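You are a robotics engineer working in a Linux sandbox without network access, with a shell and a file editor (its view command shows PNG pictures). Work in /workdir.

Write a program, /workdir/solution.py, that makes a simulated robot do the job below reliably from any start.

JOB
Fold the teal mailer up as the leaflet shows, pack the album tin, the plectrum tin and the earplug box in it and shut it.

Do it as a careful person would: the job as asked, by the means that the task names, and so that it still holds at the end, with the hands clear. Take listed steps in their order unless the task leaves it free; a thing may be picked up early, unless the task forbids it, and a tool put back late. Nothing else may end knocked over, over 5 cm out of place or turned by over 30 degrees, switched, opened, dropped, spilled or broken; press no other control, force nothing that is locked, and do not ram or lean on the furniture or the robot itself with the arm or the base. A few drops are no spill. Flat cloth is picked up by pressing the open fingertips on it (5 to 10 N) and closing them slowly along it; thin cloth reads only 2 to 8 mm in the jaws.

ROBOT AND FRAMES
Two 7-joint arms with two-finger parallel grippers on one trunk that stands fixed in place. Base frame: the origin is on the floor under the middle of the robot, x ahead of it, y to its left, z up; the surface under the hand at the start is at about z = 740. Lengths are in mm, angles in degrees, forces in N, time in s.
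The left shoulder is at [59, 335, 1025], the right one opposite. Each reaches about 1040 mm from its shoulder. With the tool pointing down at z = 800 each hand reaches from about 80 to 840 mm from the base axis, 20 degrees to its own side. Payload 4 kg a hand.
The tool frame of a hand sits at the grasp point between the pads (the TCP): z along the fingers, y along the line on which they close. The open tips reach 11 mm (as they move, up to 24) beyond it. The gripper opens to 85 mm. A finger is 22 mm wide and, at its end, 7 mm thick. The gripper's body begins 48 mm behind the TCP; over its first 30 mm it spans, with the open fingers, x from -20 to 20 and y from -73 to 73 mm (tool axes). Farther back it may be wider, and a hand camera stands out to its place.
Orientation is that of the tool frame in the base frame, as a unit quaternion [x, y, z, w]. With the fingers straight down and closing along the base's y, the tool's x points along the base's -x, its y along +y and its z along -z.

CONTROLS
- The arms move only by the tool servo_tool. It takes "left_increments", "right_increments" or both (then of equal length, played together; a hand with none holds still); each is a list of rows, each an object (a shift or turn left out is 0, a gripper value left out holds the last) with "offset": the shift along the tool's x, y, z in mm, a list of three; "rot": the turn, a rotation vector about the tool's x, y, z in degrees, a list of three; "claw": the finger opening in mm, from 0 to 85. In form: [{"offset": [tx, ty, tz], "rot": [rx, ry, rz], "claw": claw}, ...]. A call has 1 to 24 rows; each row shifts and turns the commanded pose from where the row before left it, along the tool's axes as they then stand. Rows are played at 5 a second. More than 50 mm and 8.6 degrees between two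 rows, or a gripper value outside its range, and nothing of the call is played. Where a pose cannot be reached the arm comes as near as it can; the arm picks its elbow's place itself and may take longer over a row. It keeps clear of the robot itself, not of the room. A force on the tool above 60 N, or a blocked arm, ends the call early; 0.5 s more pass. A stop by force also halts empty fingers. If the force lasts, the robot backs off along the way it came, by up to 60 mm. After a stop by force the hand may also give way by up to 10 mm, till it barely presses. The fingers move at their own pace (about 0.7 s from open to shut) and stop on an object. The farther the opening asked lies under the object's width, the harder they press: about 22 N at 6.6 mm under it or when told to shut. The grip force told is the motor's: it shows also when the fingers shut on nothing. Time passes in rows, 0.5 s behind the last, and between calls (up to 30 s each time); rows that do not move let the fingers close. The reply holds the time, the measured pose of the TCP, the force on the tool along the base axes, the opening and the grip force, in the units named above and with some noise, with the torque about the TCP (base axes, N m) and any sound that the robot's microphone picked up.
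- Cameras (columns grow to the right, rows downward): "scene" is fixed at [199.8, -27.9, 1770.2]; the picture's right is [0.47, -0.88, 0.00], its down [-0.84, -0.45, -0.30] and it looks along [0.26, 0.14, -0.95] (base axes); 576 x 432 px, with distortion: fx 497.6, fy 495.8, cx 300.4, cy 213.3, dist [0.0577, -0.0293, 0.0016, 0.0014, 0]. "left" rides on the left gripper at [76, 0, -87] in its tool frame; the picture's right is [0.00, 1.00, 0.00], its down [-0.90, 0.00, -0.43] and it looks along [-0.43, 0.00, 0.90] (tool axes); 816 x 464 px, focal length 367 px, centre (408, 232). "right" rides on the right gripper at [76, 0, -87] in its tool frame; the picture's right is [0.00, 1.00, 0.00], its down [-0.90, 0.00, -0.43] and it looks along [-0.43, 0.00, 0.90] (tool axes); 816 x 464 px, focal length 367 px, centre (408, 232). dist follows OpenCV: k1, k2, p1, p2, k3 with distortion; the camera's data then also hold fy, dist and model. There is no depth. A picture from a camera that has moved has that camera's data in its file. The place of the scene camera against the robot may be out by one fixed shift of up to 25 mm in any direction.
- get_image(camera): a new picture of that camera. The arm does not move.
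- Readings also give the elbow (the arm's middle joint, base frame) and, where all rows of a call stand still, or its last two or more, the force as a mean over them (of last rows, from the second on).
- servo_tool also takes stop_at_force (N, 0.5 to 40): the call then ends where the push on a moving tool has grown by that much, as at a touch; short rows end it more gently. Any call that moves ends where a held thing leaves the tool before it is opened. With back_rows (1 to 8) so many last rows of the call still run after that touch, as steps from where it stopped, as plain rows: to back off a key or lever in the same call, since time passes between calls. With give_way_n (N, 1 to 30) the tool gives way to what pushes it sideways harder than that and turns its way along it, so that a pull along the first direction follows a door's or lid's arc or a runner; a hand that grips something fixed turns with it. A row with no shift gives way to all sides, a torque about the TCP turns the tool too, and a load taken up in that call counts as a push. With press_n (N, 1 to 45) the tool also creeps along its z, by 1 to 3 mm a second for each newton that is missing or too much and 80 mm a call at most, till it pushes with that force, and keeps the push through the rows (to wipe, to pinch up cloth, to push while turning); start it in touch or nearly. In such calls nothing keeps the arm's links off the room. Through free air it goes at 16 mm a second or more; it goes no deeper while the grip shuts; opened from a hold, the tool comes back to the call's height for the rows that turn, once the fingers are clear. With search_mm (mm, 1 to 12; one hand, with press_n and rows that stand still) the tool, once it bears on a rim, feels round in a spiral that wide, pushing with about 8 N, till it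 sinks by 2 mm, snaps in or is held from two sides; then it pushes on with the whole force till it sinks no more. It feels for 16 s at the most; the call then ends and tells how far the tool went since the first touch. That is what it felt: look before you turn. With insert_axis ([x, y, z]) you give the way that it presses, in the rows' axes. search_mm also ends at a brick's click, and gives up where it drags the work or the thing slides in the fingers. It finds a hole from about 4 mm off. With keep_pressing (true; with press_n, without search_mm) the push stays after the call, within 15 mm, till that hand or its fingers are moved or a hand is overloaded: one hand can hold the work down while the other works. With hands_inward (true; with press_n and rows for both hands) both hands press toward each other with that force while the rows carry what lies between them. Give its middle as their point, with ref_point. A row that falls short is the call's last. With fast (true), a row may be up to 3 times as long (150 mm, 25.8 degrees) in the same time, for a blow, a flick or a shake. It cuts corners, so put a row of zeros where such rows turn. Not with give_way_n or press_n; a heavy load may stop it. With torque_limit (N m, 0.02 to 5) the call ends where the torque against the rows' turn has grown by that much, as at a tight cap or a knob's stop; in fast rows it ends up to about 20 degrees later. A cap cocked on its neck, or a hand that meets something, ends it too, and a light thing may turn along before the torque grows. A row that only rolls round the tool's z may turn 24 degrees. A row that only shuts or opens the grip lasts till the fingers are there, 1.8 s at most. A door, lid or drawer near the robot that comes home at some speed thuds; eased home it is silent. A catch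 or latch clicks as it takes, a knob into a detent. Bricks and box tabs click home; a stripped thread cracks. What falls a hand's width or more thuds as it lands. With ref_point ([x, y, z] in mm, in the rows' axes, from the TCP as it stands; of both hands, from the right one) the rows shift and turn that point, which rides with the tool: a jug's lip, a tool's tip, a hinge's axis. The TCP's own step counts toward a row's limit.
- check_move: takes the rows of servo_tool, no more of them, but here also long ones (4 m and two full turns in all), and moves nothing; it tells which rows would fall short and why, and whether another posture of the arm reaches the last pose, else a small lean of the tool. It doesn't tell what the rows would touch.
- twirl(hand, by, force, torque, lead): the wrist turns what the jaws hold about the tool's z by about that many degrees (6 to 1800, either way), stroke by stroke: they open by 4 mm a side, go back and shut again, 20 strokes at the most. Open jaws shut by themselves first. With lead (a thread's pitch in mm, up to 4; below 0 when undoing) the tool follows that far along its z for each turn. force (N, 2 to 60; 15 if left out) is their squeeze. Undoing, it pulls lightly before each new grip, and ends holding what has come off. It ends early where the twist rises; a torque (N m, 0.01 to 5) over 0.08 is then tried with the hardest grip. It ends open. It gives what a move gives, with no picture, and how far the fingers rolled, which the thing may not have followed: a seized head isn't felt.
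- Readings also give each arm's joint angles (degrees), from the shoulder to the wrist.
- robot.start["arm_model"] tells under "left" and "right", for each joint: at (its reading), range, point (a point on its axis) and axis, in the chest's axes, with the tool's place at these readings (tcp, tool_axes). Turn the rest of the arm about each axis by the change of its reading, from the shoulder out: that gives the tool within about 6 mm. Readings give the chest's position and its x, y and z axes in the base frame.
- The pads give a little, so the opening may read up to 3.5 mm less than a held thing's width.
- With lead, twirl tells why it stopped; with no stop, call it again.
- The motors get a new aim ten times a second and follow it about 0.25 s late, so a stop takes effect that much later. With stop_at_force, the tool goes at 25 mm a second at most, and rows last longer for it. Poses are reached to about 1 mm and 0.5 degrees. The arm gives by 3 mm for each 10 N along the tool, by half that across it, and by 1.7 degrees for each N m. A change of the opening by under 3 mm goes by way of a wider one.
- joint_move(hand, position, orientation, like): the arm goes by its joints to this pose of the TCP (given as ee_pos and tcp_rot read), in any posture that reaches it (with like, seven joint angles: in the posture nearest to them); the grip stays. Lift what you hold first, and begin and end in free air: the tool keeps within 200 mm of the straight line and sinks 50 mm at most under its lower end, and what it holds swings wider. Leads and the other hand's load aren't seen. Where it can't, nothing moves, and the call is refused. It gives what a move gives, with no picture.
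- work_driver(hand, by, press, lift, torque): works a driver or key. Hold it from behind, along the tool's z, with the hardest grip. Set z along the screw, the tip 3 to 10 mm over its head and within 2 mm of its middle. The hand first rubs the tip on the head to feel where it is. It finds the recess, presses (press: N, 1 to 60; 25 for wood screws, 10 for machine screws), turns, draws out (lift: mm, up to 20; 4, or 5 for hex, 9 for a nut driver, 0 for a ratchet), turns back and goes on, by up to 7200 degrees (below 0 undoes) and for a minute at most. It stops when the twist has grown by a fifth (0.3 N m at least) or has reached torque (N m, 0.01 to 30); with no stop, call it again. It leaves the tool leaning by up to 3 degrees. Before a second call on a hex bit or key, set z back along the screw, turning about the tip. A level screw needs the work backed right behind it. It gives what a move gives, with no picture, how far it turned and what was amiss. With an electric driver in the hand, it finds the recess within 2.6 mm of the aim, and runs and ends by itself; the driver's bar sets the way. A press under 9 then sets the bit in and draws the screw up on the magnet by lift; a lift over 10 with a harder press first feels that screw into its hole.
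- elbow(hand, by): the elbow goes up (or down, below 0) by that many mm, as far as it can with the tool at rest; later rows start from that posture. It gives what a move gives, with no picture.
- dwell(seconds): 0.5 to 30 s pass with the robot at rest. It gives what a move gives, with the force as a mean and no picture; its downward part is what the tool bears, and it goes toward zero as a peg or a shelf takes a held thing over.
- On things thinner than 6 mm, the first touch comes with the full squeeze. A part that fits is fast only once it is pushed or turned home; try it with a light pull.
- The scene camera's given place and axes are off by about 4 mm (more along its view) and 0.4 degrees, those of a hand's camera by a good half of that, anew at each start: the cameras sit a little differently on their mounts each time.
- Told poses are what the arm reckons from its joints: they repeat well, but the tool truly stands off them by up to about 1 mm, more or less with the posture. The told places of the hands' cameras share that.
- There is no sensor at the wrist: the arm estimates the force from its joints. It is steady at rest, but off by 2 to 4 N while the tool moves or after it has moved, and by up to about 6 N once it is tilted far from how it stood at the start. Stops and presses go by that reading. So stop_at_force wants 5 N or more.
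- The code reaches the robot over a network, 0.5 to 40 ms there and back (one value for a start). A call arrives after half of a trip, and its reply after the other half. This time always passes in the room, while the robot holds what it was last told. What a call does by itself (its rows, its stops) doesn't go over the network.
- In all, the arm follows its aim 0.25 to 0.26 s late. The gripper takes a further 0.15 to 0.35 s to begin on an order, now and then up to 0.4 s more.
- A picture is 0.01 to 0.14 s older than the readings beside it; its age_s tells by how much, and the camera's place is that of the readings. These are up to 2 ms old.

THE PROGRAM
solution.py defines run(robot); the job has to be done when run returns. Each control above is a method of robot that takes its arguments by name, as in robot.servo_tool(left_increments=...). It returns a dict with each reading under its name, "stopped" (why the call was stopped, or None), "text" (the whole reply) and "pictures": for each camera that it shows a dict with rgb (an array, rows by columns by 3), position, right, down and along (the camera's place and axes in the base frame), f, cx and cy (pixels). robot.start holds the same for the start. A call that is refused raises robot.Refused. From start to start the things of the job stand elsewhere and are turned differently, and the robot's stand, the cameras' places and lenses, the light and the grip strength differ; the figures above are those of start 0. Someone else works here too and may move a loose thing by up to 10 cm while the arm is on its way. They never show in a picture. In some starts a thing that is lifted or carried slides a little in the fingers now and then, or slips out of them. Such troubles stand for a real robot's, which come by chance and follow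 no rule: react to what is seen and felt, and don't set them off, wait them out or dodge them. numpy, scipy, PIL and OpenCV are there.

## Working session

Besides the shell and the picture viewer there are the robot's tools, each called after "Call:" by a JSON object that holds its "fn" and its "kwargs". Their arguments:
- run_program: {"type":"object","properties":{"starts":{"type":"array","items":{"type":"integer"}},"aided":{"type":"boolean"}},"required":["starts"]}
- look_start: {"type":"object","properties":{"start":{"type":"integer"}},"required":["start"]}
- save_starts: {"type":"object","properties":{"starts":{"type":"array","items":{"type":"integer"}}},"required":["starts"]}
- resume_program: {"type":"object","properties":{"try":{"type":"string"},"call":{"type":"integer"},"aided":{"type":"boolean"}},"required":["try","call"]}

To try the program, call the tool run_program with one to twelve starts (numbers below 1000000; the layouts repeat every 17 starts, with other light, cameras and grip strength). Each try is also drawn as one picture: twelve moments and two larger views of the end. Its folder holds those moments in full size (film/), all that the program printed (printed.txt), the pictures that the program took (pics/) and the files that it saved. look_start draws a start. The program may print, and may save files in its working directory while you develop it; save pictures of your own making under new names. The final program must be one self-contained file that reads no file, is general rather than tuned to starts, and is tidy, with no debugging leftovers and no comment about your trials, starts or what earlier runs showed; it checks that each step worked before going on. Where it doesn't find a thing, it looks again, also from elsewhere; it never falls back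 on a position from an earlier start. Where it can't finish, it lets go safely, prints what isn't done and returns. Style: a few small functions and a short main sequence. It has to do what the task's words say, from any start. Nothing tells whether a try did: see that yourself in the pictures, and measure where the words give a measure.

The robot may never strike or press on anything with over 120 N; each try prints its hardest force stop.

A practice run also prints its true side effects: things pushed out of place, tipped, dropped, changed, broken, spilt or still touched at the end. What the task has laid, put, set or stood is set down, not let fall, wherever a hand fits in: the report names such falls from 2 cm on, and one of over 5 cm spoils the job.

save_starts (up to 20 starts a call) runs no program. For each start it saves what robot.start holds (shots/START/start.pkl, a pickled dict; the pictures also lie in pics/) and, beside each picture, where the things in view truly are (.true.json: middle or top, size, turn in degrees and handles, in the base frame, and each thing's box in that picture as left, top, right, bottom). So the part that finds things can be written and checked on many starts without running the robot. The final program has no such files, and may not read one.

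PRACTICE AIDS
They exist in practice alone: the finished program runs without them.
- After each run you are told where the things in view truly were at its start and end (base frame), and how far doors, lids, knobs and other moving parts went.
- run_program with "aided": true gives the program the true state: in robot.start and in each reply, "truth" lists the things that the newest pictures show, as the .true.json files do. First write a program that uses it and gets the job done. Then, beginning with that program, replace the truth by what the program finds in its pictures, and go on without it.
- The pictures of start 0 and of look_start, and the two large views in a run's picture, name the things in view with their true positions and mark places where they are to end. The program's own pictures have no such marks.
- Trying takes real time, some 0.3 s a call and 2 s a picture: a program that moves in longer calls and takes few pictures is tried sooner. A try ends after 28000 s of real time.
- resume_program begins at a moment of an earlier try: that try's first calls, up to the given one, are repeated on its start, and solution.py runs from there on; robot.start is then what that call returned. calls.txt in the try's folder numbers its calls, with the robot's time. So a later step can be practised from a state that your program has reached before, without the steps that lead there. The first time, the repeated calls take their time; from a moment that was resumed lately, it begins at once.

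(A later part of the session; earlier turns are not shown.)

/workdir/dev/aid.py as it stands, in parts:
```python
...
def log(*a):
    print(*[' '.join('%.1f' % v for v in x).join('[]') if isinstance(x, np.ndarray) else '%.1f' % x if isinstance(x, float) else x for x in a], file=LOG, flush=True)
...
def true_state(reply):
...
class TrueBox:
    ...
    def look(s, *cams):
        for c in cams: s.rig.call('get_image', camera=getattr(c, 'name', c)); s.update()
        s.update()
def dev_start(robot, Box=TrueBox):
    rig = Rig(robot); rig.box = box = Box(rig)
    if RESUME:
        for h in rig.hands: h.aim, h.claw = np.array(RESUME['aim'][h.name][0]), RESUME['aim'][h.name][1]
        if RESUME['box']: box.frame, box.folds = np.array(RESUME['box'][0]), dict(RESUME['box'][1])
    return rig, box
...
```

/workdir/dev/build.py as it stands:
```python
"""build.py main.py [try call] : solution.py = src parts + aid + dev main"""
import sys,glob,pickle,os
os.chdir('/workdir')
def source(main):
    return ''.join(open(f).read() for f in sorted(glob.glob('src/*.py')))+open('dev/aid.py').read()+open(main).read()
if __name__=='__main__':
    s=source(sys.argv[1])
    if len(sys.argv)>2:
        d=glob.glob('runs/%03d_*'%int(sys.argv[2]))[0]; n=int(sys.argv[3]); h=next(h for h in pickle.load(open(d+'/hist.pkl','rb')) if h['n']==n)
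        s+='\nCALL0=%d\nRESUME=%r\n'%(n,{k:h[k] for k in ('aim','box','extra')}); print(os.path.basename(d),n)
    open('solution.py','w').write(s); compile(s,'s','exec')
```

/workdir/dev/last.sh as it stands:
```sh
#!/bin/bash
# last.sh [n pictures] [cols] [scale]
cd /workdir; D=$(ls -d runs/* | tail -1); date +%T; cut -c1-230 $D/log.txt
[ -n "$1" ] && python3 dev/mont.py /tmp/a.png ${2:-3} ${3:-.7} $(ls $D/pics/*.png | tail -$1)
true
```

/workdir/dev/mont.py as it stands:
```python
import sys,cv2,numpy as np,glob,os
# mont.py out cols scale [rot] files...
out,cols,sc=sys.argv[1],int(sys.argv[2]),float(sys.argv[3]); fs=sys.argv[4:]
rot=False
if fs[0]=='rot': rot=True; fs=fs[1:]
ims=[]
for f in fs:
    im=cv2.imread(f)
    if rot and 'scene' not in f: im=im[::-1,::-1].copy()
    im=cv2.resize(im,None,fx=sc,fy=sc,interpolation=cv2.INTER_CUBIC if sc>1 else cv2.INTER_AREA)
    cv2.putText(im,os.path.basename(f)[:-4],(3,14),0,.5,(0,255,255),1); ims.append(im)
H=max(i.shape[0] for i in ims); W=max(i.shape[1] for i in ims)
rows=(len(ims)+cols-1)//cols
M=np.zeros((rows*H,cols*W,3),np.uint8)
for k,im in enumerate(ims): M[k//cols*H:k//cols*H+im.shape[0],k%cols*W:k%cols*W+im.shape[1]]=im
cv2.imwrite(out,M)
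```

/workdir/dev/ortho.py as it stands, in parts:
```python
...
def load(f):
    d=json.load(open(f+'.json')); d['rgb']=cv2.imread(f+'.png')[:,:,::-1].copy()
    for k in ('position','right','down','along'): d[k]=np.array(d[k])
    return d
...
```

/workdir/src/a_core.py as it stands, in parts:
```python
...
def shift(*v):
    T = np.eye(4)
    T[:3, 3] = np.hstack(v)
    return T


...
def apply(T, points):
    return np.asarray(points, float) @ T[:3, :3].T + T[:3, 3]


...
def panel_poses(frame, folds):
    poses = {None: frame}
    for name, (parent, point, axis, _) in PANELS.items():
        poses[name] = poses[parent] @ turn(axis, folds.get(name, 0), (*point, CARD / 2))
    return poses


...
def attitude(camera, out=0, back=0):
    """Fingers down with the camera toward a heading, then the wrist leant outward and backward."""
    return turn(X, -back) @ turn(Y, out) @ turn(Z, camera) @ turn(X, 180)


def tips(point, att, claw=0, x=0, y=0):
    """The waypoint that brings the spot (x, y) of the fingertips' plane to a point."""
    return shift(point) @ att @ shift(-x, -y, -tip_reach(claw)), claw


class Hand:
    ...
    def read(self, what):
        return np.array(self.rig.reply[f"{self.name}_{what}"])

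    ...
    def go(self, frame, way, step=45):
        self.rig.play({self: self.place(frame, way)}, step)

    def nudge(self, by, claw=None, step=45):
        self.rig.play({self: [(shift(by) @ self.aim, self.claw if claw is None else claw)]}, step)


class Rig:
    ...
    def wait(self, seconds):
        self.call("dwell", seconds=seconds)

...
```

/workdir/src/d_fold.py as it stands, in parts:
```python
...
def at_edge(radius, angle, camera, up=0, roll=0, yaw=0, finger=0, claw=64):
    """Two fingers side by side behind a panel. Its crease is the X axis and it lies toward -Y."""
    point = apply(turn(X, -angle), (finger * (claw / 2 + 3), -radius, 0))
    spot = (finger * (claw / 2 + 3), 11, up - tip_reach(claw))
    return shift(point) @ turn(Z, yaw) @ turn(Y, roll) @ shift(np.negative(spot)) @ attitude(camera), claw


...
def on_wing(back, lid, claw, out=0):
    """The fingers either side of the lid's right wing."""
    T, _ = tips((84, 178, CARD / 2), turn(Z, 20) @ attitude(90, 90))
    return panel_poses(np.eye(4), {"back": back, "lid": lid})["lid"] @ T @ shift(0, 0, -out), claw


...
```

View /tmp/b.png

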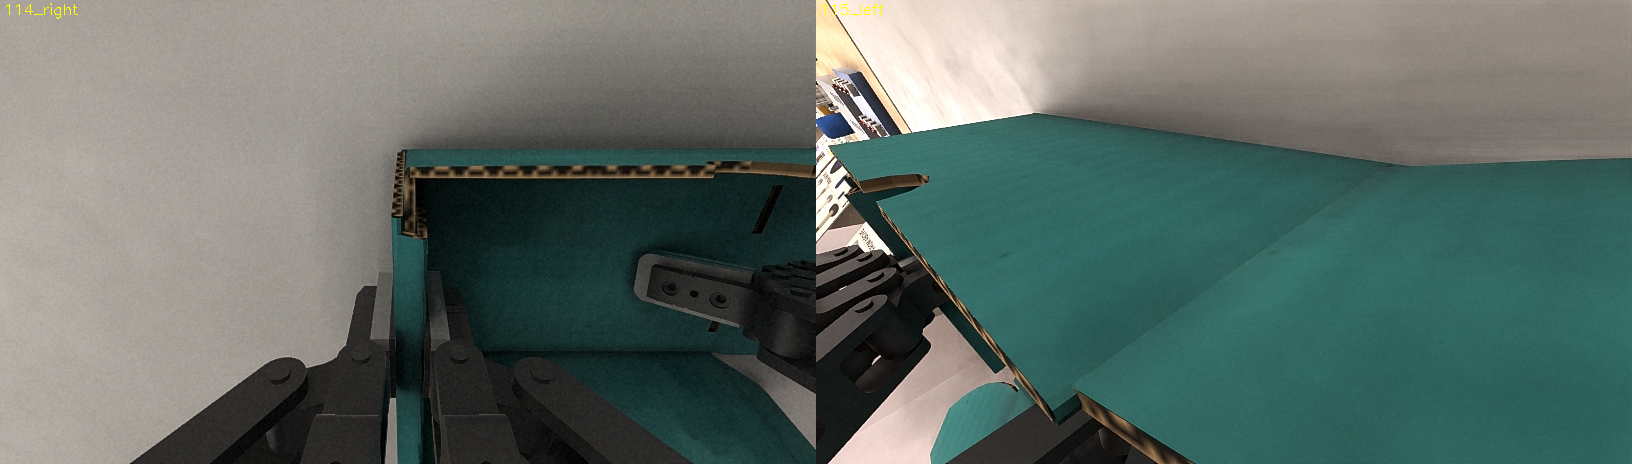

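```bash
cd /workdir; cat > dev/m3.py <<'E'
def astride(rolled):
    top = min(90, 0.8 * rolled)
    pose = panel_poses(np.eye(4), {"right wall": 90, "right top": top, "right inner": rolled - top})["right inner"]
    upper = apply(pose, (161.2 + np.interp(rolled, (60, 100, 140, 180), (12, 15, 24, 34)), -10, 0))
    lean = np.interp(rolled, (40, 100, 140, 180), (68, 50, 30, 0))
    claw = (85 - upper[0]) / np.cos(np.radians(lean))
    press = np.interp(rolled, (70, 100), (0, 4))
    return tips(upper - press * Z, attitude(270, lean), claw, y=claw / 2)
def main(robot):
    rig, box = dev_start(robot); R, L = rig.right, rig.left
    T, w = astride(60)
    R.go(box.frame, [(shift(60, 0, -12) @ T, w), (shift(20, 0, -5) @ T, w), (T, w)], step=20)
    for a in ((70,80), (90,100), (110,120), (130,140), (150,), (160,), (170,), (180,)):
        R.go(box.frame, [astride(b) for b in a], step=10)
    R.nudge(-6*Z)
    R.nudge(0*Z, 0); rig.wait(1)
    R.nudge(0*Z, 40); rig.wait(1)
    R.nudge(120*Z)
    box.look(R)
E
python3 dev/build.py dev/m3.py 23 79
```

```text
023_start1 79
```

Call:
{"fn": "resume_program", "kwargs": {"try": "023_start1", "call": 79, "aided": true}}

```text
start 1: the program ran to its end; ended at 190 s after 17 calls; force stops 0; side effects: order box is still touched; picture: runs/025_start1/film.png
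truly, at the start (base frame, mm): teal mailer middle [429.0, -82.0, 741.0], turned -85.0 degrees; album tin middle [444.0, 276.0, 748.0], turned -146.0 degrees; teal mailer inside top [433.0, -81.0, 743.0], turned -85.0 degrees; plectrum tin middle [640.0, 145.0, 748.0], turned -165.0 degrees; earplug box middle [663.0, -289.0, 748.0], turned 156.0 degrees; teal mailer left inner wall middle [413.0, 114.0, 741.0], turned to 0.0 degrees (shut 90.0, open 0.0); teal mailer left wall top middle [416.0, 76.0, 741.0], turned to 0.0 degrees (shut 90.0, open 0.0); teal mailer left back ear middle [508.0, 29.0, 741.0], turned to 0.0 degrees (shut 90.0, open 0.0); teal mailer left outer wall middle [419.0, 37.0, 741.0], turned to -0.0 degrees (shut 90.0, open 0.0); teal mailer left lid wing middle [597.0, 31.0, 741.0], turned to 0.0 degrees (shut 90.0, open 0.0); teal mailer right back ear middle [526.0, -178.0, 741.0], turned to 0.0 degrees (shut 90.0, open 0.0); teal mailer right wall top middle [443.0, -239.0, 741.0], turned to 0.0 degrees (shut 90.0, open 0.0); teal mailer right outer wall middle [440.0, -200.0, 741.0], turned to -0.0 degrees (shut 90.0, open 0.0); teal mailer right inner wall middle [446.0, -277.0, 741.0], turned to 0.0 degrees (shut 90.0, open 0.0); teal mailer right lid wing middle [614.0, -164.0, 741.0], turned to 0.0 degrees (shut 90.0, open 0.0); teal mailer back wall middle [519.0, -74.0, 741.0], turned to -0.0 degrees (shut 90.0, open 0.0)
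truly, at the end (base frame, mm): teal mailer middle [465.0, -50.0, 741.0], turned -87.0 degrees; teal mailer inside top [469.0, -50.0, 743.0], turned -87.0 degrees; plectrum tin middle [640.0, 145.0, 748.0], turned -165.0 degrees; earplug box middle [669.0, -266.0, 748.0], turned 162.0 degrees; teal mailer front wall middle [405.0, -53.0, 776.0], turned to 80.4 degrees (shut 90.0, open 0.0); teal mailer back wall middle [525.0, -46.0, 777.0], turned to 80.5 degrees (shut 90.0, open 0.0); teal mailer left outer wall middle [458.0, 69.0, 742.0], turned to 0.1 degrees (shut 90.0, open 0.0); teal mailer left front ear middle [395.0, 50.0, 774.0], turned to -10.7 degrees (shut 90.0, open 0.0); teal mailer left back ear middle [532.0, 54.0, 773.0], turned to -34.7 degrees (shut 90.0, open 0.0); teal mailer right inner wall middle [471.0, -145.0, 816.0], turned to 69.4 degrees (shut 90.0, open 0.0); teal mailer left wall top middle [456.0, 108.0, 742.0], turned to -0.5 degrees (shut 90.0, open 0.0); teal mailer right wall top middle [473.0, -177.0, 800.0], turned to 38.8 degrees (shut 90.0, open 0.0); teal mailer right lid wing middle [572.0, -142.0, 850.0], turned to -0.6 degrees (shut 90.0, open 0.0); teal mailer right front ear middle [434.0, -136.0, 779.0], turned to 80.0 degrees (shut 90.0, open 0.0); teal mailer right back ear middle [507.0, -132.0, 779.0], turned to 79.0 degrees (shut 90.0, open 0.0); teal mailer lid middle [566.0, -44.0, 850.0], turned to -32.7 degrees (shut 90.0, open 0.0)
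truly, parts that move: teal mailer left inner wall turns from 90 (shut) to 0 (open) degrees: 0 at the start, 0 to 0.5 on the way, 0.5 at the end; teal mailer left wall top turns from 90 (shut) to 0 (open) degrees: 0 at the start, -0.5 to 0 on the way, -0.5 at the end; teal mailer left back ear turns from 90 (shut) to 0 (open) degrees: 0 at the start, -34.9 to 0 on the way, -34.7 at the end; teal mailer left outer wall turns from 90 (shut) to 0 (open) degrees: -0 at the start, -0 to 0.1 on the way, 0.1 at the end; teal mailer left lid wing turns from 90 (shut) to 0 (open) degrees: 0 at the start, 0 to 0 on the way, 0 at the end; teal mailer right back ear turns from 90 (shut) to 0 (open) degrees: 0 at the start, 0 to 90.1 on the way, 79 at the end; teal mailer right wall top turns from 90 (shut) to 0 (open) degrees: 0 at the start, 0 to 75.6 on the way, 38.8 at the end; teal mailer right outer wall turns from 90 (shut) to 0 (open) degrees: -0 at the start, -0 to 90.4 on the way, 89 at the end
```

```bash
cd /workdir; dev/last.sh | cut -c1-170
```

```text
15:39:48
80 168s main R [76.3 -11.1 68.3] e [-0.4 -1.1 -0.1] w 35.7 F [-0.3 -1.4 6.8] BOX [464.4 -49.8 -86.7 0.0] Rtop=39 Rwall=89 Rfe=89 Rinner=27 Rbe=89 front=79 back=80 Lfe=-11
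81 170s main R [74.7 -10.5 62.0] e [0.2 -0.6 -0.1] w 38.5 F [-2.4 0.0 5.8] Rtop=53 Rinner=34
82 171s main R [73.3 -10.5 54.8] e [0.1 -0.5 0.6] w 37.1 F [-0.7 -0.6 7.1] Rtop=70 Rinner=43
83 173s main R [72.0 -10.0 49.2] e [0.3 -0.1 0.4] w 34.6 F [-2.6 1.4 7.6] Rtop=76 Rinner=53
84 174s main R [72.5 -10.7 43.4] e [0.2 -0.8 -0.1] w 29.0 F [-0.4 -0.1 5.4] Rtop=73 Rinner=72
85 176s main R [73.6 -11.4 40.5] e [0.2 -1.3 -0.7] w 25.2 F [-1.2 -1.4 5.2] Rtop=71 Rinner=82
86 177s main R [75.0 -10.0 38.3] e [0.1 0.1 -0.5] w 20.3 F [-0.7 -0.2 2.7] Rtop=68 Rinner=93
87 178s main R [77.9 -10.1 36.5] e [0.5 -0.2 0.1] w 14.7 F [1.6 1.1 3.2] Rinner=103
88 180s main R [79.6 -11.4 32.9] e [-0.4 -1.5 -1.4] w 10.5 F [1.5 0.7 3.1] Rtop=63 Rinner=115 stopped in row 1 (right hand): the held thing left the tool; the commanded p
89 181s main L [-28.2 1.5 6.1] e [1.5 3.4 12.9] w 0.0 F [-3.7 -1.7 29.6] R [79.9 -11.3 33.1] e [-0.0 -0.4 -1.2] w 10.1 F [1.2 -1.1 1.2]
90 182s main R [79.9 -10.2 30.2] e [0.0 0.6 1.9] w 10.1 F [2.1 -0.4 6.6] Rinner=117
91 184s main R [80.3 -10.0 29.8] e [0.4 0.7 1.5] w 9.1 F [3.4 -0.9 5.7]
93 187s main R [79.8 -10.6 31.9] e [-0.0 0.1 1.8] w 39.9 F [-1.3 -1.4 3.9] Rinner=100 Rtop=58
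95 190s main R [79.2 -10.4 149.9] e [-0.4 0.3 -0.2] w 39.9 F [-0.7 0.6 1.3] Rinner=69 Rtop=39 Rfe=80 Rbe=79
```

```bash
cd /workdir; python3 - <<'E'
s=open('dev/m3.py').read()
s=s.replace("""    T, w = astride(60)
""","""    T, w = astride(60)
    F = box.frame
    R.go(F, [(shift(240, -60, 140) @ attitude(270, 30), 64)])
    crease = F @ shift(0, -54, 0)
    R.go(crease, [(shift(0,-40,60)@at_edge(58, 60, 270)[0], 64)] + [at_edge(58, a, 270) for a in (60, 80, 90, 97)]); rig.wait(2)
    R.go(crease, [at_edge(58, a, 270, claw=72) for a in (97, 80, 60)] + [(shift(100,-40,90)@at_edge(58, 60, 270)[0], 72)])
    R.go(F, [(shift(240, 0, 220) @ attitude(180, 30), 70), (shift(230, 120, 200) @ attitude(130, 45), 70)])
    R.go(F, [on_wing(80, -33, 70, 80), on_wing(80, -33, 70)] + [on_wing(80, -33, 0)] * 3)
    R.go(F, [on_wing(88, -33, 0), on_wing(96, -30, 0)]); rig.wait(2)
    R.go(F, [on_wing(92, -33, 0)] + [on_wing(92, -33, 70)] * 3 + [on_wing(92, -33, 70, 90)])
    R.go(F, [(shift(240, 0, 220) @ attitude(180, 30), 70), (shift(240, -20, 140) @ attitude(270, 30), 64), (shift(130, 0, -10) @ T, w)])
    box.look('scene')
""")
open('dev/m3.py','w').write(s)
E
python3 dev/build.py dev/m3.py 23 79
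```

```text
023_start1 79
```

Call:
{"fn": "resume_program", "kwargs": {"try": "023_start1", "call": 79, "aided": true}}

```text
start 1: the program ran to its end; ended at 216 s after 28 calls; force stops 0; side effects: order box is still touched; picture: runs/026_start1/film.png
truly, at the start (base frame, mm): teal mailer middle [429.0, -82.0, 741.0], turned -85.0 degrees; album tin middle [444.0, 276.0, 748.0], turned -146.0 degrees; teal mailer inside top [433.0, -81.0, 743.0], turned -85.0 degrees; plectrum tin middle [640.0, 145.0, 748.0], turned -165.0 degrees; earplug box middle [663.0, -289.0, 748.0], turned 156.0 degrees; teal mailer left inner wall middle [413.0, 114.0, 741.0], turned to 0.0 degrees (shut 90.0, open 0.0); teal mailer left wall top middle [416.0, 76.0, 741.0], turned to 0.0 degrees (shut 90.0, open 0.0); teal mailer left back ear middle [508.0, 29.0, 741.0], turned to 0.0 degrees (shut 90.0, open 0.0); teal mailer left outer wall middle [419.0, 37.0, 741.0], turned to -0.0 degrees (shut 90.0, open 0.0); teal mailer left lid wing middle [597.0, 31.0, 741.0], turned to 0.0 degrees (shut 90.0, open 0.0); teal mailer right back ear middle [526.0, -178.0, 741.0], turned to 0.0 degrees (shut 90.0, open 0.0); teal mailer right wall top middle [443.0, -239.0, 741.0], turned to 0.0 degrees (shut 90.0, open 0.0); teal mailer right outer wall middle [440.0, -200.0, 741.0], turned to -0.0 degrees (shut 90.0, open 0.0); teal mailer right inner wall middle [446.0, -277.0, 741.0], turned to 0.0 degrees (shut 90.0, open 0.0); teal mailer right lid wing middle [614.0, -164.0, 741.0], turned to 0.0 degrees (shut 90.0, open 0.0); teal mailer back wall middle [519.0, -74.0, 741.0], turned to -0.0 degrees (shut 90.0, open 0.0)
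truly, at the end (base frame, mm): teal mailer middle [465.0, -51.0, 741.0], turned -87.0 degrees; teal mailer inside top [469.0, -51.0, 743.0], turned -87.0 degrees; plectrum tin middle [640.0, 145.0, 748.0], turned -165.0 degrees; earplug box middle [669.0, -266.0, 748.0], turned 162.0 degrees; teal mailer front wall middle [408.0, -54.0, 777.0], turned to 85.7 degrees (shut 90.0, open 0.0); teal mailer back wall middle [521.0, -48.0, 777.0], turned to 85.8 degrees (shut 90.0, open 0.0); teal mailer left outer wall middle [459.0, 68.0, 742.0], turned to 0.1 degrees (shut 90.0, open 0.0); teal mailer left front ear middle [399.0, 49.0, 775.0], turned to -10.7 degrees (shut 90.0, open 0.0); teal mailer left back ear middle [530.0, 52.0, 774.0], turned to -34.7 degrees (shut 90.0, open 0.0); teal mailer right inner wall middle [470.0, -149.0, 823.0], turned to 37.4 degrees (shut 90.0, open 0.0); teal mailer left wall top middle [457.0, 107.0, 742.0], turned to -0.5 degrees (shut 90.0, open 0.0); teal mailer right lid wing middle [560.0, -144.0, 854.0], turned to 0.0 degrees (shut 90.0, open 0.0); teal mailer right wall top middle [472.0, -178.0, 799.0], turned to 56.8 degrees (shut 90.0, open 0.0); teal mailer right front ear middle [437.0, -135.0, 777.0], turned to 82.8 degrees (shut 90.0, open 0.0); teal mailer right back ear middle [502.0, -132.0, 777.0], turned to 82.9 degrees (shut 90.0, open 0.0); teal mailer lid middle [555.0, -46.0, 855.0], turned to -32.2 degrees (shut 90.0, open 0.0)
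truly, parts that move: teal mailer left inner wall turns from 90 (shut) to 0 (open) degrees: 0 at the start, 0 to 0.5 on the way, 0.5 at the end; teal mailer left wall top turns from 90 (shut) to 0 (open) degrees: 0 at the start, -0.5 to 0 on the way, -0.5 at the end; teal mailer left back ear turns from 90 (shut) to 0 (open) degrees: 0 at the start, -34.8 to 0 on the way, -34.7 at the end; teal mailer left outer wall turns from 90 (shut) to 0 (open) degrees: -0 at the start, -0 to 0.1 on the way, 0.1 at the end; teal mailer left lid wing turns from 90 (shut) to 0 (open) degrees: 0 at the start, 0 to 0 on the way, 0 at the end; teal mailer right back ear turns from 90 (shut) to 0 (open) degrees: 0 at the start, 0 to 89.7 on the way, 82.9 at the end; teal mailer right wall top turns from 90 (shut) to 0 (open) degrees: 0 at the start, 0 to 97.4 on the way, 56.8 at the end; teal mailer right outer wall turns from 90 (shut) to 0 (open) degrees: -0 at the start, -0 to 90.1 on the way, 88.4 at the end
```

```bash
cd /workdir; dev/last.sh | cut -c1-170
```

```text
15:42:51
80 167s main R [230.0 -61.0 124.2] e [-1.2 -0.9 -0.4] w 64.0 F [-2.5 -0.5 2.7] BOX [464.5 -49.8 -86.7 0.0] front=80 back=80 Lfe=-11 Lbe=-35 Rfe=80 Rbe=78 Rinner=24 lid=-3
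81 170s main R [-0.8 -64.0 57.5] e [-0.6 -5.5 -0.2] w 64.4 F [0.1 -11.0 4.2] front=93 Rfe=88 Rwall=46
83 174s main R [98.8 -135.8 142.3] e [0.1 -0.0 -0.4] w 72.4 F [-0.1 -1.7 1.8] BOX [465.8 -50.0 -86.4 0.0] front=87 Rfe=83
84 179s main R [219.0 117.4 188.6] e [-0.2 0.1 -0.1] w 70.3 F [-2.6 -0.2 6.2]
85 182s main R [84.4 100.1 109.4] e [0.3 -0.6 -0.4] w 2.8 F [-1.9 0.5 6.3]
86 184s main R [84.2 70.9 120.1] e [1.4 2.6 -0.1] w 3.1 F [-0.5 4.1 5.1] back=93 Rbe=88 lid=-26 Rwall=45
87 186s main BOX [464.9 -50.7 -87.0 0.0]
88 190s main R [173.2 95.8 145.8] e [-1.5 -0.5 -0.5] w 70.0 F [-0.4 -0.6 4.9] back=88 Rbe=83 lid=-32
89 194s main R [205.1 -9.3 58.2] e [-0.7 0.4 -0.3] w 35.3 F [-0.6 -1.1 6.8]
91 197s main R [75.4 -10.5 68.0] e [-1.1 -0.4 -0.4] w 35.3 F [-0.2 -1.7 5.1] Rtop=39 Rwall=90 Rfe=90 Rinner=27 Rbe=90 front=85 back=86
92 198s main R [74.7 -10.9 62.9] e [-0.7 -0.8 0.1] w 47.2 F [-1.5 0.5 7.9] Rtop=47 Rwall=88 Rinner=32
93 200s main R [72.3 -10.6 54.7] e [-0.8 -0.7 0.5] w 36.8 F [-0.3 0.1 8.2] Rtop=72 Rwall=90 Rinner=40
94 202s main R [71.2 -10.2 49.1] e [-0.5 -0.3 0.3] w 35.3 F [-0.8 0.5 7.9] Rtop=85
95 203s main R [72.1 -10.5 43.6] e [-0.3 -0.6 0.0] w 29.7 F [-2.0 -1.3 2.9] Rtop=95 Rinner=46 stopped in row 2 (right hand): the held thing left the tool; the commanded p
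96 204s main L [-28.3 1.6 6.5] e [2.5 3.4 13.2] w 0.0 F [-1.4 -0.1 25.8] R [72.1 -10.2 43.8] e [-0.2 -0.2 0.2] w 29.7 F [-1.8 -3.6 2.5]
97 205s main R [73.9 -9.6 41.1] e [0.5 0.2 -0.0] w 23.1 F [1.7 -0.4 7.1] Rinner=59
98 206s main R [74.7 -9.4 39.1] e [-0.2 0.3 0.3] w 20.3 F [0.5 -0.8 5.5] Rtop=97 Rinner=63
99 207s main R [75.7 -9.5 38.4] e [-1.3 0.3 1.8] w 19.6 F [0.2 -2.2 7.4] Rinner=65
100 209s main R [75.9 -9.6 39.4] e [-3.6 0.2 5.0] w 19.2 F [-1.7 -1.8 12.9]
101 209s main R [75.8 -9.7 39.4] e [-3.6 0.2 11.0] w 19.2 F [0.1 -4.4 25.8]
102 210s main R [75.9 -9.7 39.4] e [-3.5 0.2 11.0] w 19.2 F [-0.1 -4.5 25.4]
103 212s main Rinner=67
104 213s main R [75.6 -9.4 41.6] e [-3.7 0.5 11.3] w 40.9 F [-0.2 -1.0 3.4] Rtop=88 Rinner=57
106 216s main R [79.4 -10.3 150.1] e [-0.4 -0.2 -0.1] w 40.2 F [-0.5 -0.1 1.0] Rinner=37 Rtop=57 Rfe=83 Rbe=83
```

```bash
cd /workdir
python3 - <<'E'
import pickle, numpy as np
for r,ns in (('023',range(84,90)),('024',(95,97)),('025',range(86,93)),('026',range(97,104))):
    H=pickle.load(open(f'runs/{r}_start1/hist.pkl','rb'))
    for h in H:
        if h['n'] in ns:
            t={t['name'][12:]:t for t in h['reply']['truth']}
            try: w,a,b=[t['right '+k]['now'] for k in ('outer wall','wall top','inner wall')]
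            except KeyError: continue
            R=np.radians; d=lambda x: np.array([np.cos(R(x)),np.sin(R(x))])
            p=np.array([83.3,1.3])+71*d(w)+6.9*d(w+a)+70.8*d(w+a+b)
            print(r,h['n'],w,a,b,p.round(2),h['reply']['right_gripper_width'],h['reply']['right_grip_force'])
print(t['right inner wall'],t['right wall top'],t['right outer wall'])
E
```

```text
023 84 89.1 71.2 92.7 [57.22  6.91] 18.5 5.7
023 85 89.6 64.9 107.2 [67.35  5.21] 13.6 3.7
023 86 90.1 64.4 114.0 [75.09  4.49] 10.1 6.0
023 87 90.2 63.3 116.5 [76.88  4.58] 9.1 36.2
023 88 90.2 63.3 116.5 [76.88  4.58] 9.1 36.2
023 89 90.2 63.3 116.5 [76.88  4.58] 9.1 36.2
024 95 90.3 63.5 116.3 [76.86  4.55] 9.1 36.9
024 97 90.3 63.3 116.5 [76.87  4.57] 9.1 36.6
025 86 89.1 68.5 93.3 [54.87  8.02] 20.3 2.7
025 87 89.4 68.3 103.2 [66.46  5.01] 14.7 4.1
025 88 90.1 63.1 115.1 [74.92  4.64] 10.5 3.4
025 89 90.1 62.5 115.9 [75.2  4.7] 10.1 2.9
025 90 90.2 61.8 116.8 [75.48  4.75] 10.1 3.2
025 91 90.3 61.9 117.9 [76.95  4.72] 9.1 31.6
025 92 90.3 61.9 117.9 [76.95  4.72] 9.1 31.2
026 97 89.0 96.4 58.6 [46.63  8.01] 23.1 3.3
026 98 89.6 97.3 63.1 [52.73  4.94] 20.3 2.0
026 99 89.2 97.4 64.9 [54.97  4.36] 19.6 20.0
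026 100 89.2 97.2 65.3 [55.2  4.3] 19.2 40.0
026 101 89.2 97.0 65.6 [55.32  4.29] 19.2 40.1
026 102 89.2 96.7 65.9 [55.31  4.33] 19.2 40.2
026 103 89.2 96.2 66.6 [55.54  4.31] 19.2 40.2
{'name': 'teal mailer right inner wall', 'centre': [469.0, -117.0, 779.0], 'handles': [[468.0, -109.0, 753.0]], 'moves': 'turns', 'axis': [-1.0, -0.05, 0.0], 'pivot': [469.0, -128.0, 812.0], 'now': 66.6, 'shut_open': [90.0, 0.0]} {'name': 'teal mailer right wall top', 'centre': [469.0, -131.0, 812.0], 'moves': 'turns', 'axis': [-1.0, -0.05, 0.0], 'pivot': [469.0, -135.0, 812.0], 'now': 96.2, 'shut_open': [90.0, 0.0]} {'name': 'teal mailer right outer wall', 'centre': [469.0, -134.0, 777.0], 'moves': 'turns', 'axis': [-1.0, -0.05, 0.0], 'pivot': [469.0, -134.0, 741.0], 'now': 89.2, 'shut_open': [90.0, 0.0]}
```

```bash
cd /workdir; cat > dev/m3.py <<'E'
def main(robot):
    rig, box = dev_start(robot); R, L = rig.right, rig.left
    F = box.frame
    def st():
        f = true_state(rig.reply)[1]; w,a,b = [f.get('right '+k, 0) for k in ('wall','top','inner')]
        d=lambda x: np.array([np.cos(np.radians(x)),np.sin(np.radians(x))])
        log('   ', w, a, b, np.array([83.3,1.3])+71*d(w)+6.9*d(w+a)+72.5*d(w+a+b), float(R.read('grip_force')))
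    T, w = astride(60)
    R.go(F, [(shift(60, 0, -8) @ T, w), (T, w)], step=20)
    for a in ((70,85,100), (115,130), (145,160), (170,)):
        R.go(F, [astride(b) for b in a], step=10); st()
    def low(x, z, lean, claw): return tips((x, -10, z), attitude(270, lean), claw, y=claw/2)
    for p in ((72,36,0,14),(73,25,-3,14),(75,20,-3,13),(77,20,-3,13),(78,14,-3,13),(79,8,-3,13)):
        R.go(F, [low(*p)], step=10); st()
    R.go(F, [low(75,5,0,9.6)]); st()
    R.go(F, [low(75,-4,0,9.6)]); st()
    R.nudge(0*Z, 0); rig.wait(1); st()
    R.nudge(10*Z, 40); rig.wait(1); st()
    R.nudge(120*Z)
    box.look(R)
E
python3 dev/build.py dev/m3.py 26 90
```

```text
026_start1 90
```

Call:
{"fn": "resume_program", "kwargs": {"try": "026_start1", "call": 90, "aided": true}}

```text
start 1: the program ran to its end; ended at 208 s after 12 calls; force stops 1, the hardest at 60 N; side effects: order box is still touched; order box right side is still touched; order box right inner is still touched; picture: runs/027_start1/film.png
truly, at the start (base frame, mm): teal mailer middle [429.0, -82.0, 741.0], turned -85.0 degrees; album tin middle [444.0, 276.0, 748.0], turned -146.0 degrees; teal mailer inside top [433.0, -81.0, 743.0], turned -85.0 degrees; plectrum tin middle [640.0, 145.0, 748.0], turned -165.0 degrees; earplug box middle [663.0, -289.0, 748.0], turned 156.0 degrees; teal mailer left inner wall middle [413.0, 114.0, 741.0], turned to 0.0 degrees (shut 90.0, open 0.0); teal mailer left wall top middle [416.0, 76.0, 741.0], turned to 0.0 degrees (shut 90.0, open 0.0); teal mailer left back ear middle [508.0, 29.0, 741.0], turned to 0.0 degrees (shut 90.0, open 0.0); teal mailer left outer wall middle [419.0, 37.0, 741.0], turned to -0.0 degrees (shut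 90.0, open 0.0); teal mailer left lid wing middle [597.0, 31.0, 741.0], turned to 0.0 degrees (shut 90.0, open 0.0); teal mailer right back ear middle [526.0, -178.0, 741.0], turned to 0.0 degrees (shut 90.0, open 0.0); teal mailer right wall top middle [443.0, -239.0, 741.0], turned to 0.0 degrees (shut 90.0, open 0.0); teal mailer right outer wall middle [440.0, -200.0, 741.0], turned to -0.0 degrees (shut 90.0, open 0.0); teal mailer right inner wall middle [446.0, -277.0, 741.0], turned to 0.0 degrees (shut 90.0, open 0.0); teal mailer right lid wing middle [614.0, -164.0, 741.0], turned to 0.0 degrees (shut 90.0, open 0.0); teal mailer back wall middle [519.0, -74.0, 741.0], turned to -0.0 degrees (shut 90.0, open 0.0)
truly, at the end (base frame, mm): teal mailer middle [466.0, -50.0, 741.0], turned -87.0 degrees; teal mailer inside top [470.0, -50.0, 743.0], turned -87.0 degrees; plectrum tin middle [640.0, 145.0, 748.0], turned -165.0 degrees; earplug box middle [669.0, -266.0, 748.0], turned 162.0 degrees; teal mailer right wall top middle [471.0, -131.0, 813.0], turned to 86.8 degrees (shut 90.0, open 0.0); teal mailer right inner wall middle [470.0, -119.0, 779.0], turned to 79.4 degrees (shut 90.0, open 0.0); teal mailer right outer wall middle [471.0, -134.0, 777.0], turned to 89.1 degrees (shut 90.0, open 0.0); teal mailer right front ear middle [438.0, -132.0, 777.0], turned to 89.4 degrees (shut 90.0, open 0.0); teal mailer right back ear middle [503.0, -128.0, 777.0], turned to 89.4 degrees (shut 90.0, open 0.0); teal mailer front wall middle [409.0, -54.0, 777.0], turned to 85.7 degrees (shut 90.0, open 0.0); teal mailer back wall middle [522.0, -47.0, 777.0], turned to 85.9 degrees (shut 90.0, open 0.0); teal mailer left outer wall middle [459.0, 68.0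, 742.0], turned to 0.7 degrees (shut 90.0, open 0.0); teal mailer left front ear middle [399.0, 49.0, 775.0], turned to -10.7 degrees (shut 90.0, open 0.0); teal mailer left back ear middle [530.0, 53.0, 774.0], turned to -34.7 degrees (shut 90.0, open 0.0); teal mailer right lid wing middle [561.0, -143.0, 854.0], turned to 0.0 degrees (shut 90.0, open 0.0); teal mailer lid middle [556.0, -45.0, 855.0], turned to -32.1 degrees (shut 90.0, open 0.0)
truly, parts that move: teal mailer left inner wall turns from 90 (shut) to 0 (open) degrees: 0 at the start, 0 to 0.5 on the way, 0.5 at the end; teal mailer left wall top turns from 90 (shut) to 0 (open) degrees: 0 at the start, 0 to 0 on the way, 0 at the end; teal mailer left back ear turns from 90 (shut) to 0 (open) degrees: 0 at the start, -34.8 to 0 on the way, -34.7 at the end; teal mailer left outer wall turns from 90 (shut) to 0 (open) degrees: -0 at the start, -0 to 0.7 on the way, 0.7 at the end; teal mailer left lid wing turns from 90 (shut) to 0 (open) degrees: 0 at the start, 0 to 0 on the way, 0 at the end; teal mailer right back ear turns from 90 (shut) to 0 (open) degrees: 0 at the start, 0 to 90 on the way, 89.4 at the end; teal mailer right wall top turns from 90 (shut) to 0 (open) degrees: 0 at the start, 0 to 97.9 on the way, 86.8 at the end; teal mailer right outer wall turns from 90 (shut) to 0 (open) degrees: -0 at the start, -0 to 90.3 on the way, 89.1 at the end
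```

```bash
cd /workdir; dev/last.sh | cut -c1-190
```

```text
15:50:40
91 196s main R [72.4 -9.9 65.8] e [-0.3 0.2 -0.6] w 47.6 F [-1.0 -1.8 6.0] BOX [464.9 -50.9 -86.9 0.0] Rtop=37 Rwall=90 Rfe=90 Rinner=27 Rbe=90 front=85 back=86 Lfe=-11 Lbe=-35
92 198s main R [72.1 -10.1 57.5] e [-0.1 -0.1 1.3] w 36.8 F [-0.5 0.5 9.3] Rtop=64 Rinner=40
    90.3 64.4 39.8 [6.5 57.1] 1.4
93 200s main R [72.5 -10.1 47.9] e [-0.1 -0.2 0.6] w 29.0 F [-0.5 0.4 9.2] Rtop=95 Rinner=42
    90.2 95.2 42.2 [27.3 18.1] 2.0
94 201s main R [75.2 -10.3 42.7] e [-0.1 -0.3 -0.1] w 18.9 F [1.5 0.0 6.2] Rtop=97 Rinner=64
    90.1 97.2 64.0 [53.1 2.8] 5.7
95 202s main R [75.6 -10.1 43.7] e [-1.2 -0.2 2.0] w 18.5 F [1.8 -3.0 8.1]
    89.9 97.7 63.6 [53.2 2.8] 20.3
96 202s main R [75.6 -10.4 42.8] e [-2.1 -0.3 6.7] w 18.9 F [1.1 -3.3 15.4]
    89.8 97.9 63.5 [53.3 2.7] 21.5
97 203s main R [75.4 -9.8 41.7] e [-3.0 0.2 16.2] w 19.6 F [3.0 -10.6 36.1] Rtop=96 Rinner=66
    90.3 95.5 65.9 [53.3 2.8] 24.7
98 205s main R [75.1 -9.7 40.9] e [-4.7 0.3 20.4] w 19.9 F [2.8 -10.7 44.3]
    90.3 95.3 66.2 [53.4 2.8] 31.8
99 205s main R [75.1 -9.9 40.9] e [-6.7 0.3 20.4] w 19.9 F [0.9 -10.8 43.6]
    90.3 95.2 66.4 [53.5 2.7] 31.9
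100 206s main R [74.8 -9.1 38.8] e [-7.7 1.0 24.3] w 20.3 F [0.3 -11.4 51.6]
    90.3 95.2 66.4 [53.5 2.7] 34.4
101 207s main R [74.4 -8.4 35.8] e [-9.1 1.6 27.3] w 21.3 F [-0.9 -11.5 57.7]
    90.2 95.4 66.4 [53.8 2.7] 37.6
102 208s main R [76.4 -8.2 34.3] e [-2.4 3.1 29.2] w 18.9 F [3.6 -2.7 9.6] BOX [466.1 -50.3 -86.6 0.0] Rtop=87 Rinner=79 stops so far: 1, the hardest at 60 N stopped in row 1 (right hand): t
Traceback (most recent call last):
  File "solution.py", line 415, in run
    try: main(robot)
         ~~~~^^^^^^^
  File "solution.py", line 432, in main
    R.go(F, [low(75,5,0,9.6)]); st()
    ~~~~^^^^^^^^^^^^^^^^^^^^^^
  File "solution.py", line 156, in go
    self.rig.play({self: self.place(frame, way)}, step)
    ~~~~~~~~~~~~~^^^^^^^^^^^^^^^^^^^^^^^^^^^^^^^^^^^^^^
  File "solution.py", line 197, in play
    raise Failed(reply["stopped"] or "a pose was out of reach")
<run_path>.Failed: stopped in row 1 (right hand): the force on the tool passed its limit at 60 N (the readings are from after the stop); the commanded pose is now the measured one
```

```bash
cd /workdir; python3 - <<'E'
s=open('dev/m3.py').read()
a=s.index("    for a in ((70,85"); 
s=s[:a]+'''    for a in ((70,85,100), (115,130)):
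        R.go(F, [astride(b) for b in a], step=10); st()
    def low(claw, z, lean=0): return tips((85-claw, -10, z), attitude(270, lean), claw, y=claw/2)
    for p in ((32,38,20),(31,24,0),(24,28),(16,31),(12,32),(9.5,32),(9.5,26),(9.5,20),(7,20),(7,12)):
        R.go(F, [low(*p)], step=10); st()
    R.nudge(0*Z, 0); rig.wait(1); st()
    R.nudge(-15*Z, 0); st()
    R.nudge(15*Z, 0); st()
    R.nudge(0*Z, 40); rig.wait(1); st()
    R.nudge(120*Z)
    box.look(R)
'''
open('dev/m3.py','w').write(s)
E
python3 dev/build.py dev/m3.py 26 90
```

```text
026_start1 90
```

Call:
{"fn": "resume_program", "kwargs": {"try": "026_start1", "call": 90, "aided": true}}

```text
start 1: the program ran to its end; ended at 223 s after 23 calls; force stops 0; side effects: order box is still touched; picture: runs/028_start1/film.png
truly, at the start (base frame, mm): teal mailer middle [429.0, -82.0, 741.0], turned -85.0 degrees; album tin middle [444.0, 276.0, 748.0], turned -146.0 degrees; teal mailer inside top [433.0, -81.0, 743.0], turned -85.0 degrees; plectrum tin middle [640.0, 145.0, 748.0], turned -165.0 degrees; earplug box middle [663.0, -289.0, 748.0], turned 156.0 degrees; teal mailer left inner wall middle [413.0, 114.0, 741.0], turned to 0.0 degrees (shut 90.0, open 0.0); teal mailer left wall top middle [416.0, 76.0, 741.0], turned to 0.0 degrees (shut 90.0, open 0.0); teal mailer left back ear middle [508.0, 29.0, 741.0], turned to 0.0 degrees (shut 90.0, open 0.0); teal mailer left outer wall middle [419.0, 37.0, 741.0], turned to -0.0 degrees (shut 90.0, open 0.0); teal mailer left lid wing middle [597.0, 31.0, 741.0], turned to 0.0 degrees (shut 90.0, open 0.0); teal mailer right back ear middle [526.0, -178.0, 741.0], turned to 0.0 degrees (shut 90.0, open 0.0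); teal mailer right wall top middle [443.0, -239.0, 741.0], turned to 0.0 degrees (shut 90.0, open 0.0); teal mailer right outer wall middle [440.0, -200.0, 741.0], turned to -0.0 degrees (shut 90.0, open 0.0); teal mailer right inner wall middle [446.0, -277.0, 741.0], turned to 0.0 degrees (shut 90.0, open 0.0); teal mailer right lid wing middle [614.0, -164.0, 741.0], turned to 0.0 degrees (shut 90.0, open 0.0); teal mailer back wall middle [519.0, -74.0, 741.0], turned to -0.0 degrees (shut 90.0, open 0.0)
truly, at the end (base frame, mm): teal mailer middle [465.0, -50.0, 741.0], turned -87.0 degrees; teal mailer inside top [469.0, -50.0, 743.0], turned -87.0 degrees; plectrum tin middle [640.0, 145.0, 748.0], turned -165.0 degrees; earplug box middle [669.0, -266.0, 748.0], turned 162.0 degrees; teal mailer front wall middle [409.0, -53.0, 777.0], turned to 85.9 degrees (shut 90.0, open 0.0); teal mailer back wall middle [522.0, -47.0, 777.0], turned to 85.9 degrees (shut 90.0, open 0.0); teal mailer left outer wall middle [459.0, 69.0, 742.0], turned to 0.1 degrees (shut 90.0, open 0.0); teal mailer right wall top middle [470.0, -130.0, 813.0], turned to 81.0 degrees (shut 90.0, open 0.0); teal mailer left front ear middle [399.0, 50.0, 775.0], turned to -10.7 degrees (shut 90.0, open 0.0); teal mailer left back ear middle [530.0, 53.0, 774.0], turned to -34.7 degrees (shut 90.0, open 0.0); teal mailer right lid wing middle [560.0, -144.0, 854.0], turned to 0.0 degrees (shut 90.0, open 0.0); teal mailer left wall top middle [456.0, 107.0, 742.0], turned to -0.5 degrees (shut 90.0, open 0.0); teal mailer right inner wall middle [469.0, -127.0, 779.0], turned to 98.4 degrees (shut 90.0, open 0.0); teal mailer right outer wall middle [470.0, -134.0, 777.0], turned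 to 89.6 degrees (shut 90.0, open 0.0); teal mailer right front ear middle [437.0, -132.0, 777.0], turned to 89.5 degrees (shut 90.0, open 0.0); teal mailer lid middle [555.0, -45.0, 855.0], turned to -32.2 degrees (shut 90.0, open 0.0)
truly, parts that move: teal mailer left inner wall turns from 90 (shut) to 0 (open) degrees: 0 at the start, 0 to 0 on the way, 0 at the end; teal mailer left wall top turns from 90 (shut) to 0 (open) degrees: 0 at the start, -0.5 to 0 on the way, -0.5 at the end; teal mailer left back ear turns from 90 (shut) to 0 (open) degrees: 0 at the start, -34.7 to 0 on the way, -34.7 at the end; teal mailer left outer wall turns from 90 (shut) to 0 (open) degrees: -0 at the start, -0 to 0.2 on the way, 0.1 at the end; teal mailer left lid wing turns from 90 (shut) to 0 (open) degrees: 0 at the start, 0 to 0 on the way, 0 at the end; teal mailer right back ear turns from 90 (shut) to 0 (open) degrees: 0 at the start, 0 to 89.8 on the way, 89.5 at the end; teal mailer right wall top turns from 90 (shut) to 0 (open) degrees: 0 at the start, 0 to 97.6 on the way, 81 at the end; teal mailer right outer wall turns from 90 (shut) to 0 (open) degrees: -0 at the start, -0 to 90.3 on the way, 89.6 at the end
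```

```bash
cd /workdir; dev/last.sh | cut -c1-190
```

```text
15:53:09
91 196s main R [72.4 -9.9 65.8] e [-0.3 0.2 -0.6] w 47.6 F [-1.0 -1.8 6.0] BOX [464.9 -50.9 -86.9 0.0] Rtop=37 Rwall=90 Rfe=90 Rinner=27 Rbe=90 front=85 back=86 Lfe=-11 Lbe=-35
92 198s main R [72.4 -10.1 58.4] e [-0.0 -0.1 2.1] w 36.4 F [-1.7 0.5 7.6] Rtop=63 Rinner=38 stopped in row 3 (right hand): the held thing left the tool; the commanded pose is now the measur
93 199s main L [-28.0 1.3 6.5] e [2.3 3.3 13.2] w 0.0 F [-0.7 -1.3 25.8] R [72.4 -9.8 57.2] e [-0.0 0.1 0.9] w 36.8 F [-2.1 1.3 9.7] Rtop=66
    89.8 66.4 38.7 [7.2 56.4] 2.2
94 200s main R [73.2 -9.3 48.1] e [0.2 0.5 0.7] w 29.0 F [-2.0 0.4 8.8] Rtop=95 Rinner=42
    89.6 95.3 41.8 [27.2 18.9] 1.1
95 201s main R [69.8 -10.2 32.5] e [2.3 -0.2 0.0] w 31.5 F [2.1 -0.0 8.1] Rtop=97 Rinner=51 Rfe=91
    89.9 97.2 51.0 [38.3 9.9] 3.0
96 203s main R [69.9 -9.8 23.7] e [1.2 0.2 -0.3] w 31.1 F [1.9 -2.7 3.0] Rinner=58 Rfe=89
    89.2 97.6 57.7 [46.2 6.0] 2.1
97 204s main R [73.6 -10.6 25.6] e [1.5 -0.5 -2.3] w 23.4 F [1.3 -2.2 -1.3] Rinner=66
    89.2 96.8 65.7 [54.7 2.7] 8.9
98 206s main R [76.7 -11.0 29.7] e [1.0 -0.6 -1.3] w 16.8 F [2.0 -2.2 2.3] Rinner=92 Rtop=78
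    89.4 77.8 92.3 [64.1 2.5] 12.4
99 207s main R [79.9 -10.4 31.3] e [1.3 0.1 -0.7] w 11.2 F [1.1 -0.6 2.3] BOX [465.0 -50.0 -86.8 0.0] Rinner=109 Rtop=69 stopped in row 1 (right hand): the held thing left the tool; the comm
100 208s main L [-27.6 1.2 6.3] e [2.4 3.2 13.2] w 0.0 F [-2.5 -0.5 27.7] R [79.4 -10.8 31.2] e [0.5 -0.3 -0.8] w 11.5 F [3.6 0.1 2.2]
    89.9 69.4 109.0 [74.8 2.3] 1.5
101 209s main R [79.6 -11.1 32.3] e [-0.4 -0.6 -0.1] w 24.1 F [2.1 1.1 3.5]
    89.9 69.3 109.4 [75.2 2.3] 0.0
102 210s main R [80.0 -10.7 26.8] e [0.1 -0.1 0.8] w 10.5 F [0.6 0.2 5.7]
    89.9 69.3 109.4 [75.2 2.3] 2.8
103 211s main R [80.0 -10.4 21.5] e [0.1 0.1 1.5] w 10.8 F [1.7 0.2 6.8]
    89.9 69.4 109.1 [74.9 2.3] 4.5
104 212s main R [80.6 -10.4 21.2] e [-0.7 0.1 1.2] w 9.1 F [1.5 0.3 6.8]
    90.0 70.5 109.5 [76.8 2.1] 10.7
105 213s main R [80.6 -10.2 18.3] e [-0.7 0.2 6.3] w 9.1 F [1.9 -0.6 16.8] Rinner=100 Rtop=80 heard: click, click
    90.0 80.0 100.3 [76.9 1.0] 12.4
106 214s main R [80.7 -9.9 17.4] e [-0.4 0.5 5.4] w 9.1 F [1.0 -0.6 15.9]
    90.0 80.1 100.3 [77.0 1.0] 39.4
108 216s main R [80.6 -9.7 15.9] e [-0.6 0.6 18.9] w 9.1 F [5.6 -7.6 45.0]
    90.3 80.5 99.9 [77.0 0.9] 39.4
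109 217s main R [80.7 -9.6 15.9] e [-0.4 0.7 3.9] w 9.1 F [1.8 -0.7 13.8]
    90.0 81.0 99.4 [77.0 0.9] 40.2
110 219s main R [80.7 -9.9 18.0] e [-0.4 0.4 4.2] w 39.9 F [2.0 -0.4 2.3] Rinner=98
    89.6 81.0 98.4 [75.7 0.9] 0.1
112 223s main R [81.5 -10.9 133.8] e [0.3 -0.4 0.0] w 39.9 F [-0.3 -0.7 2.2]
```

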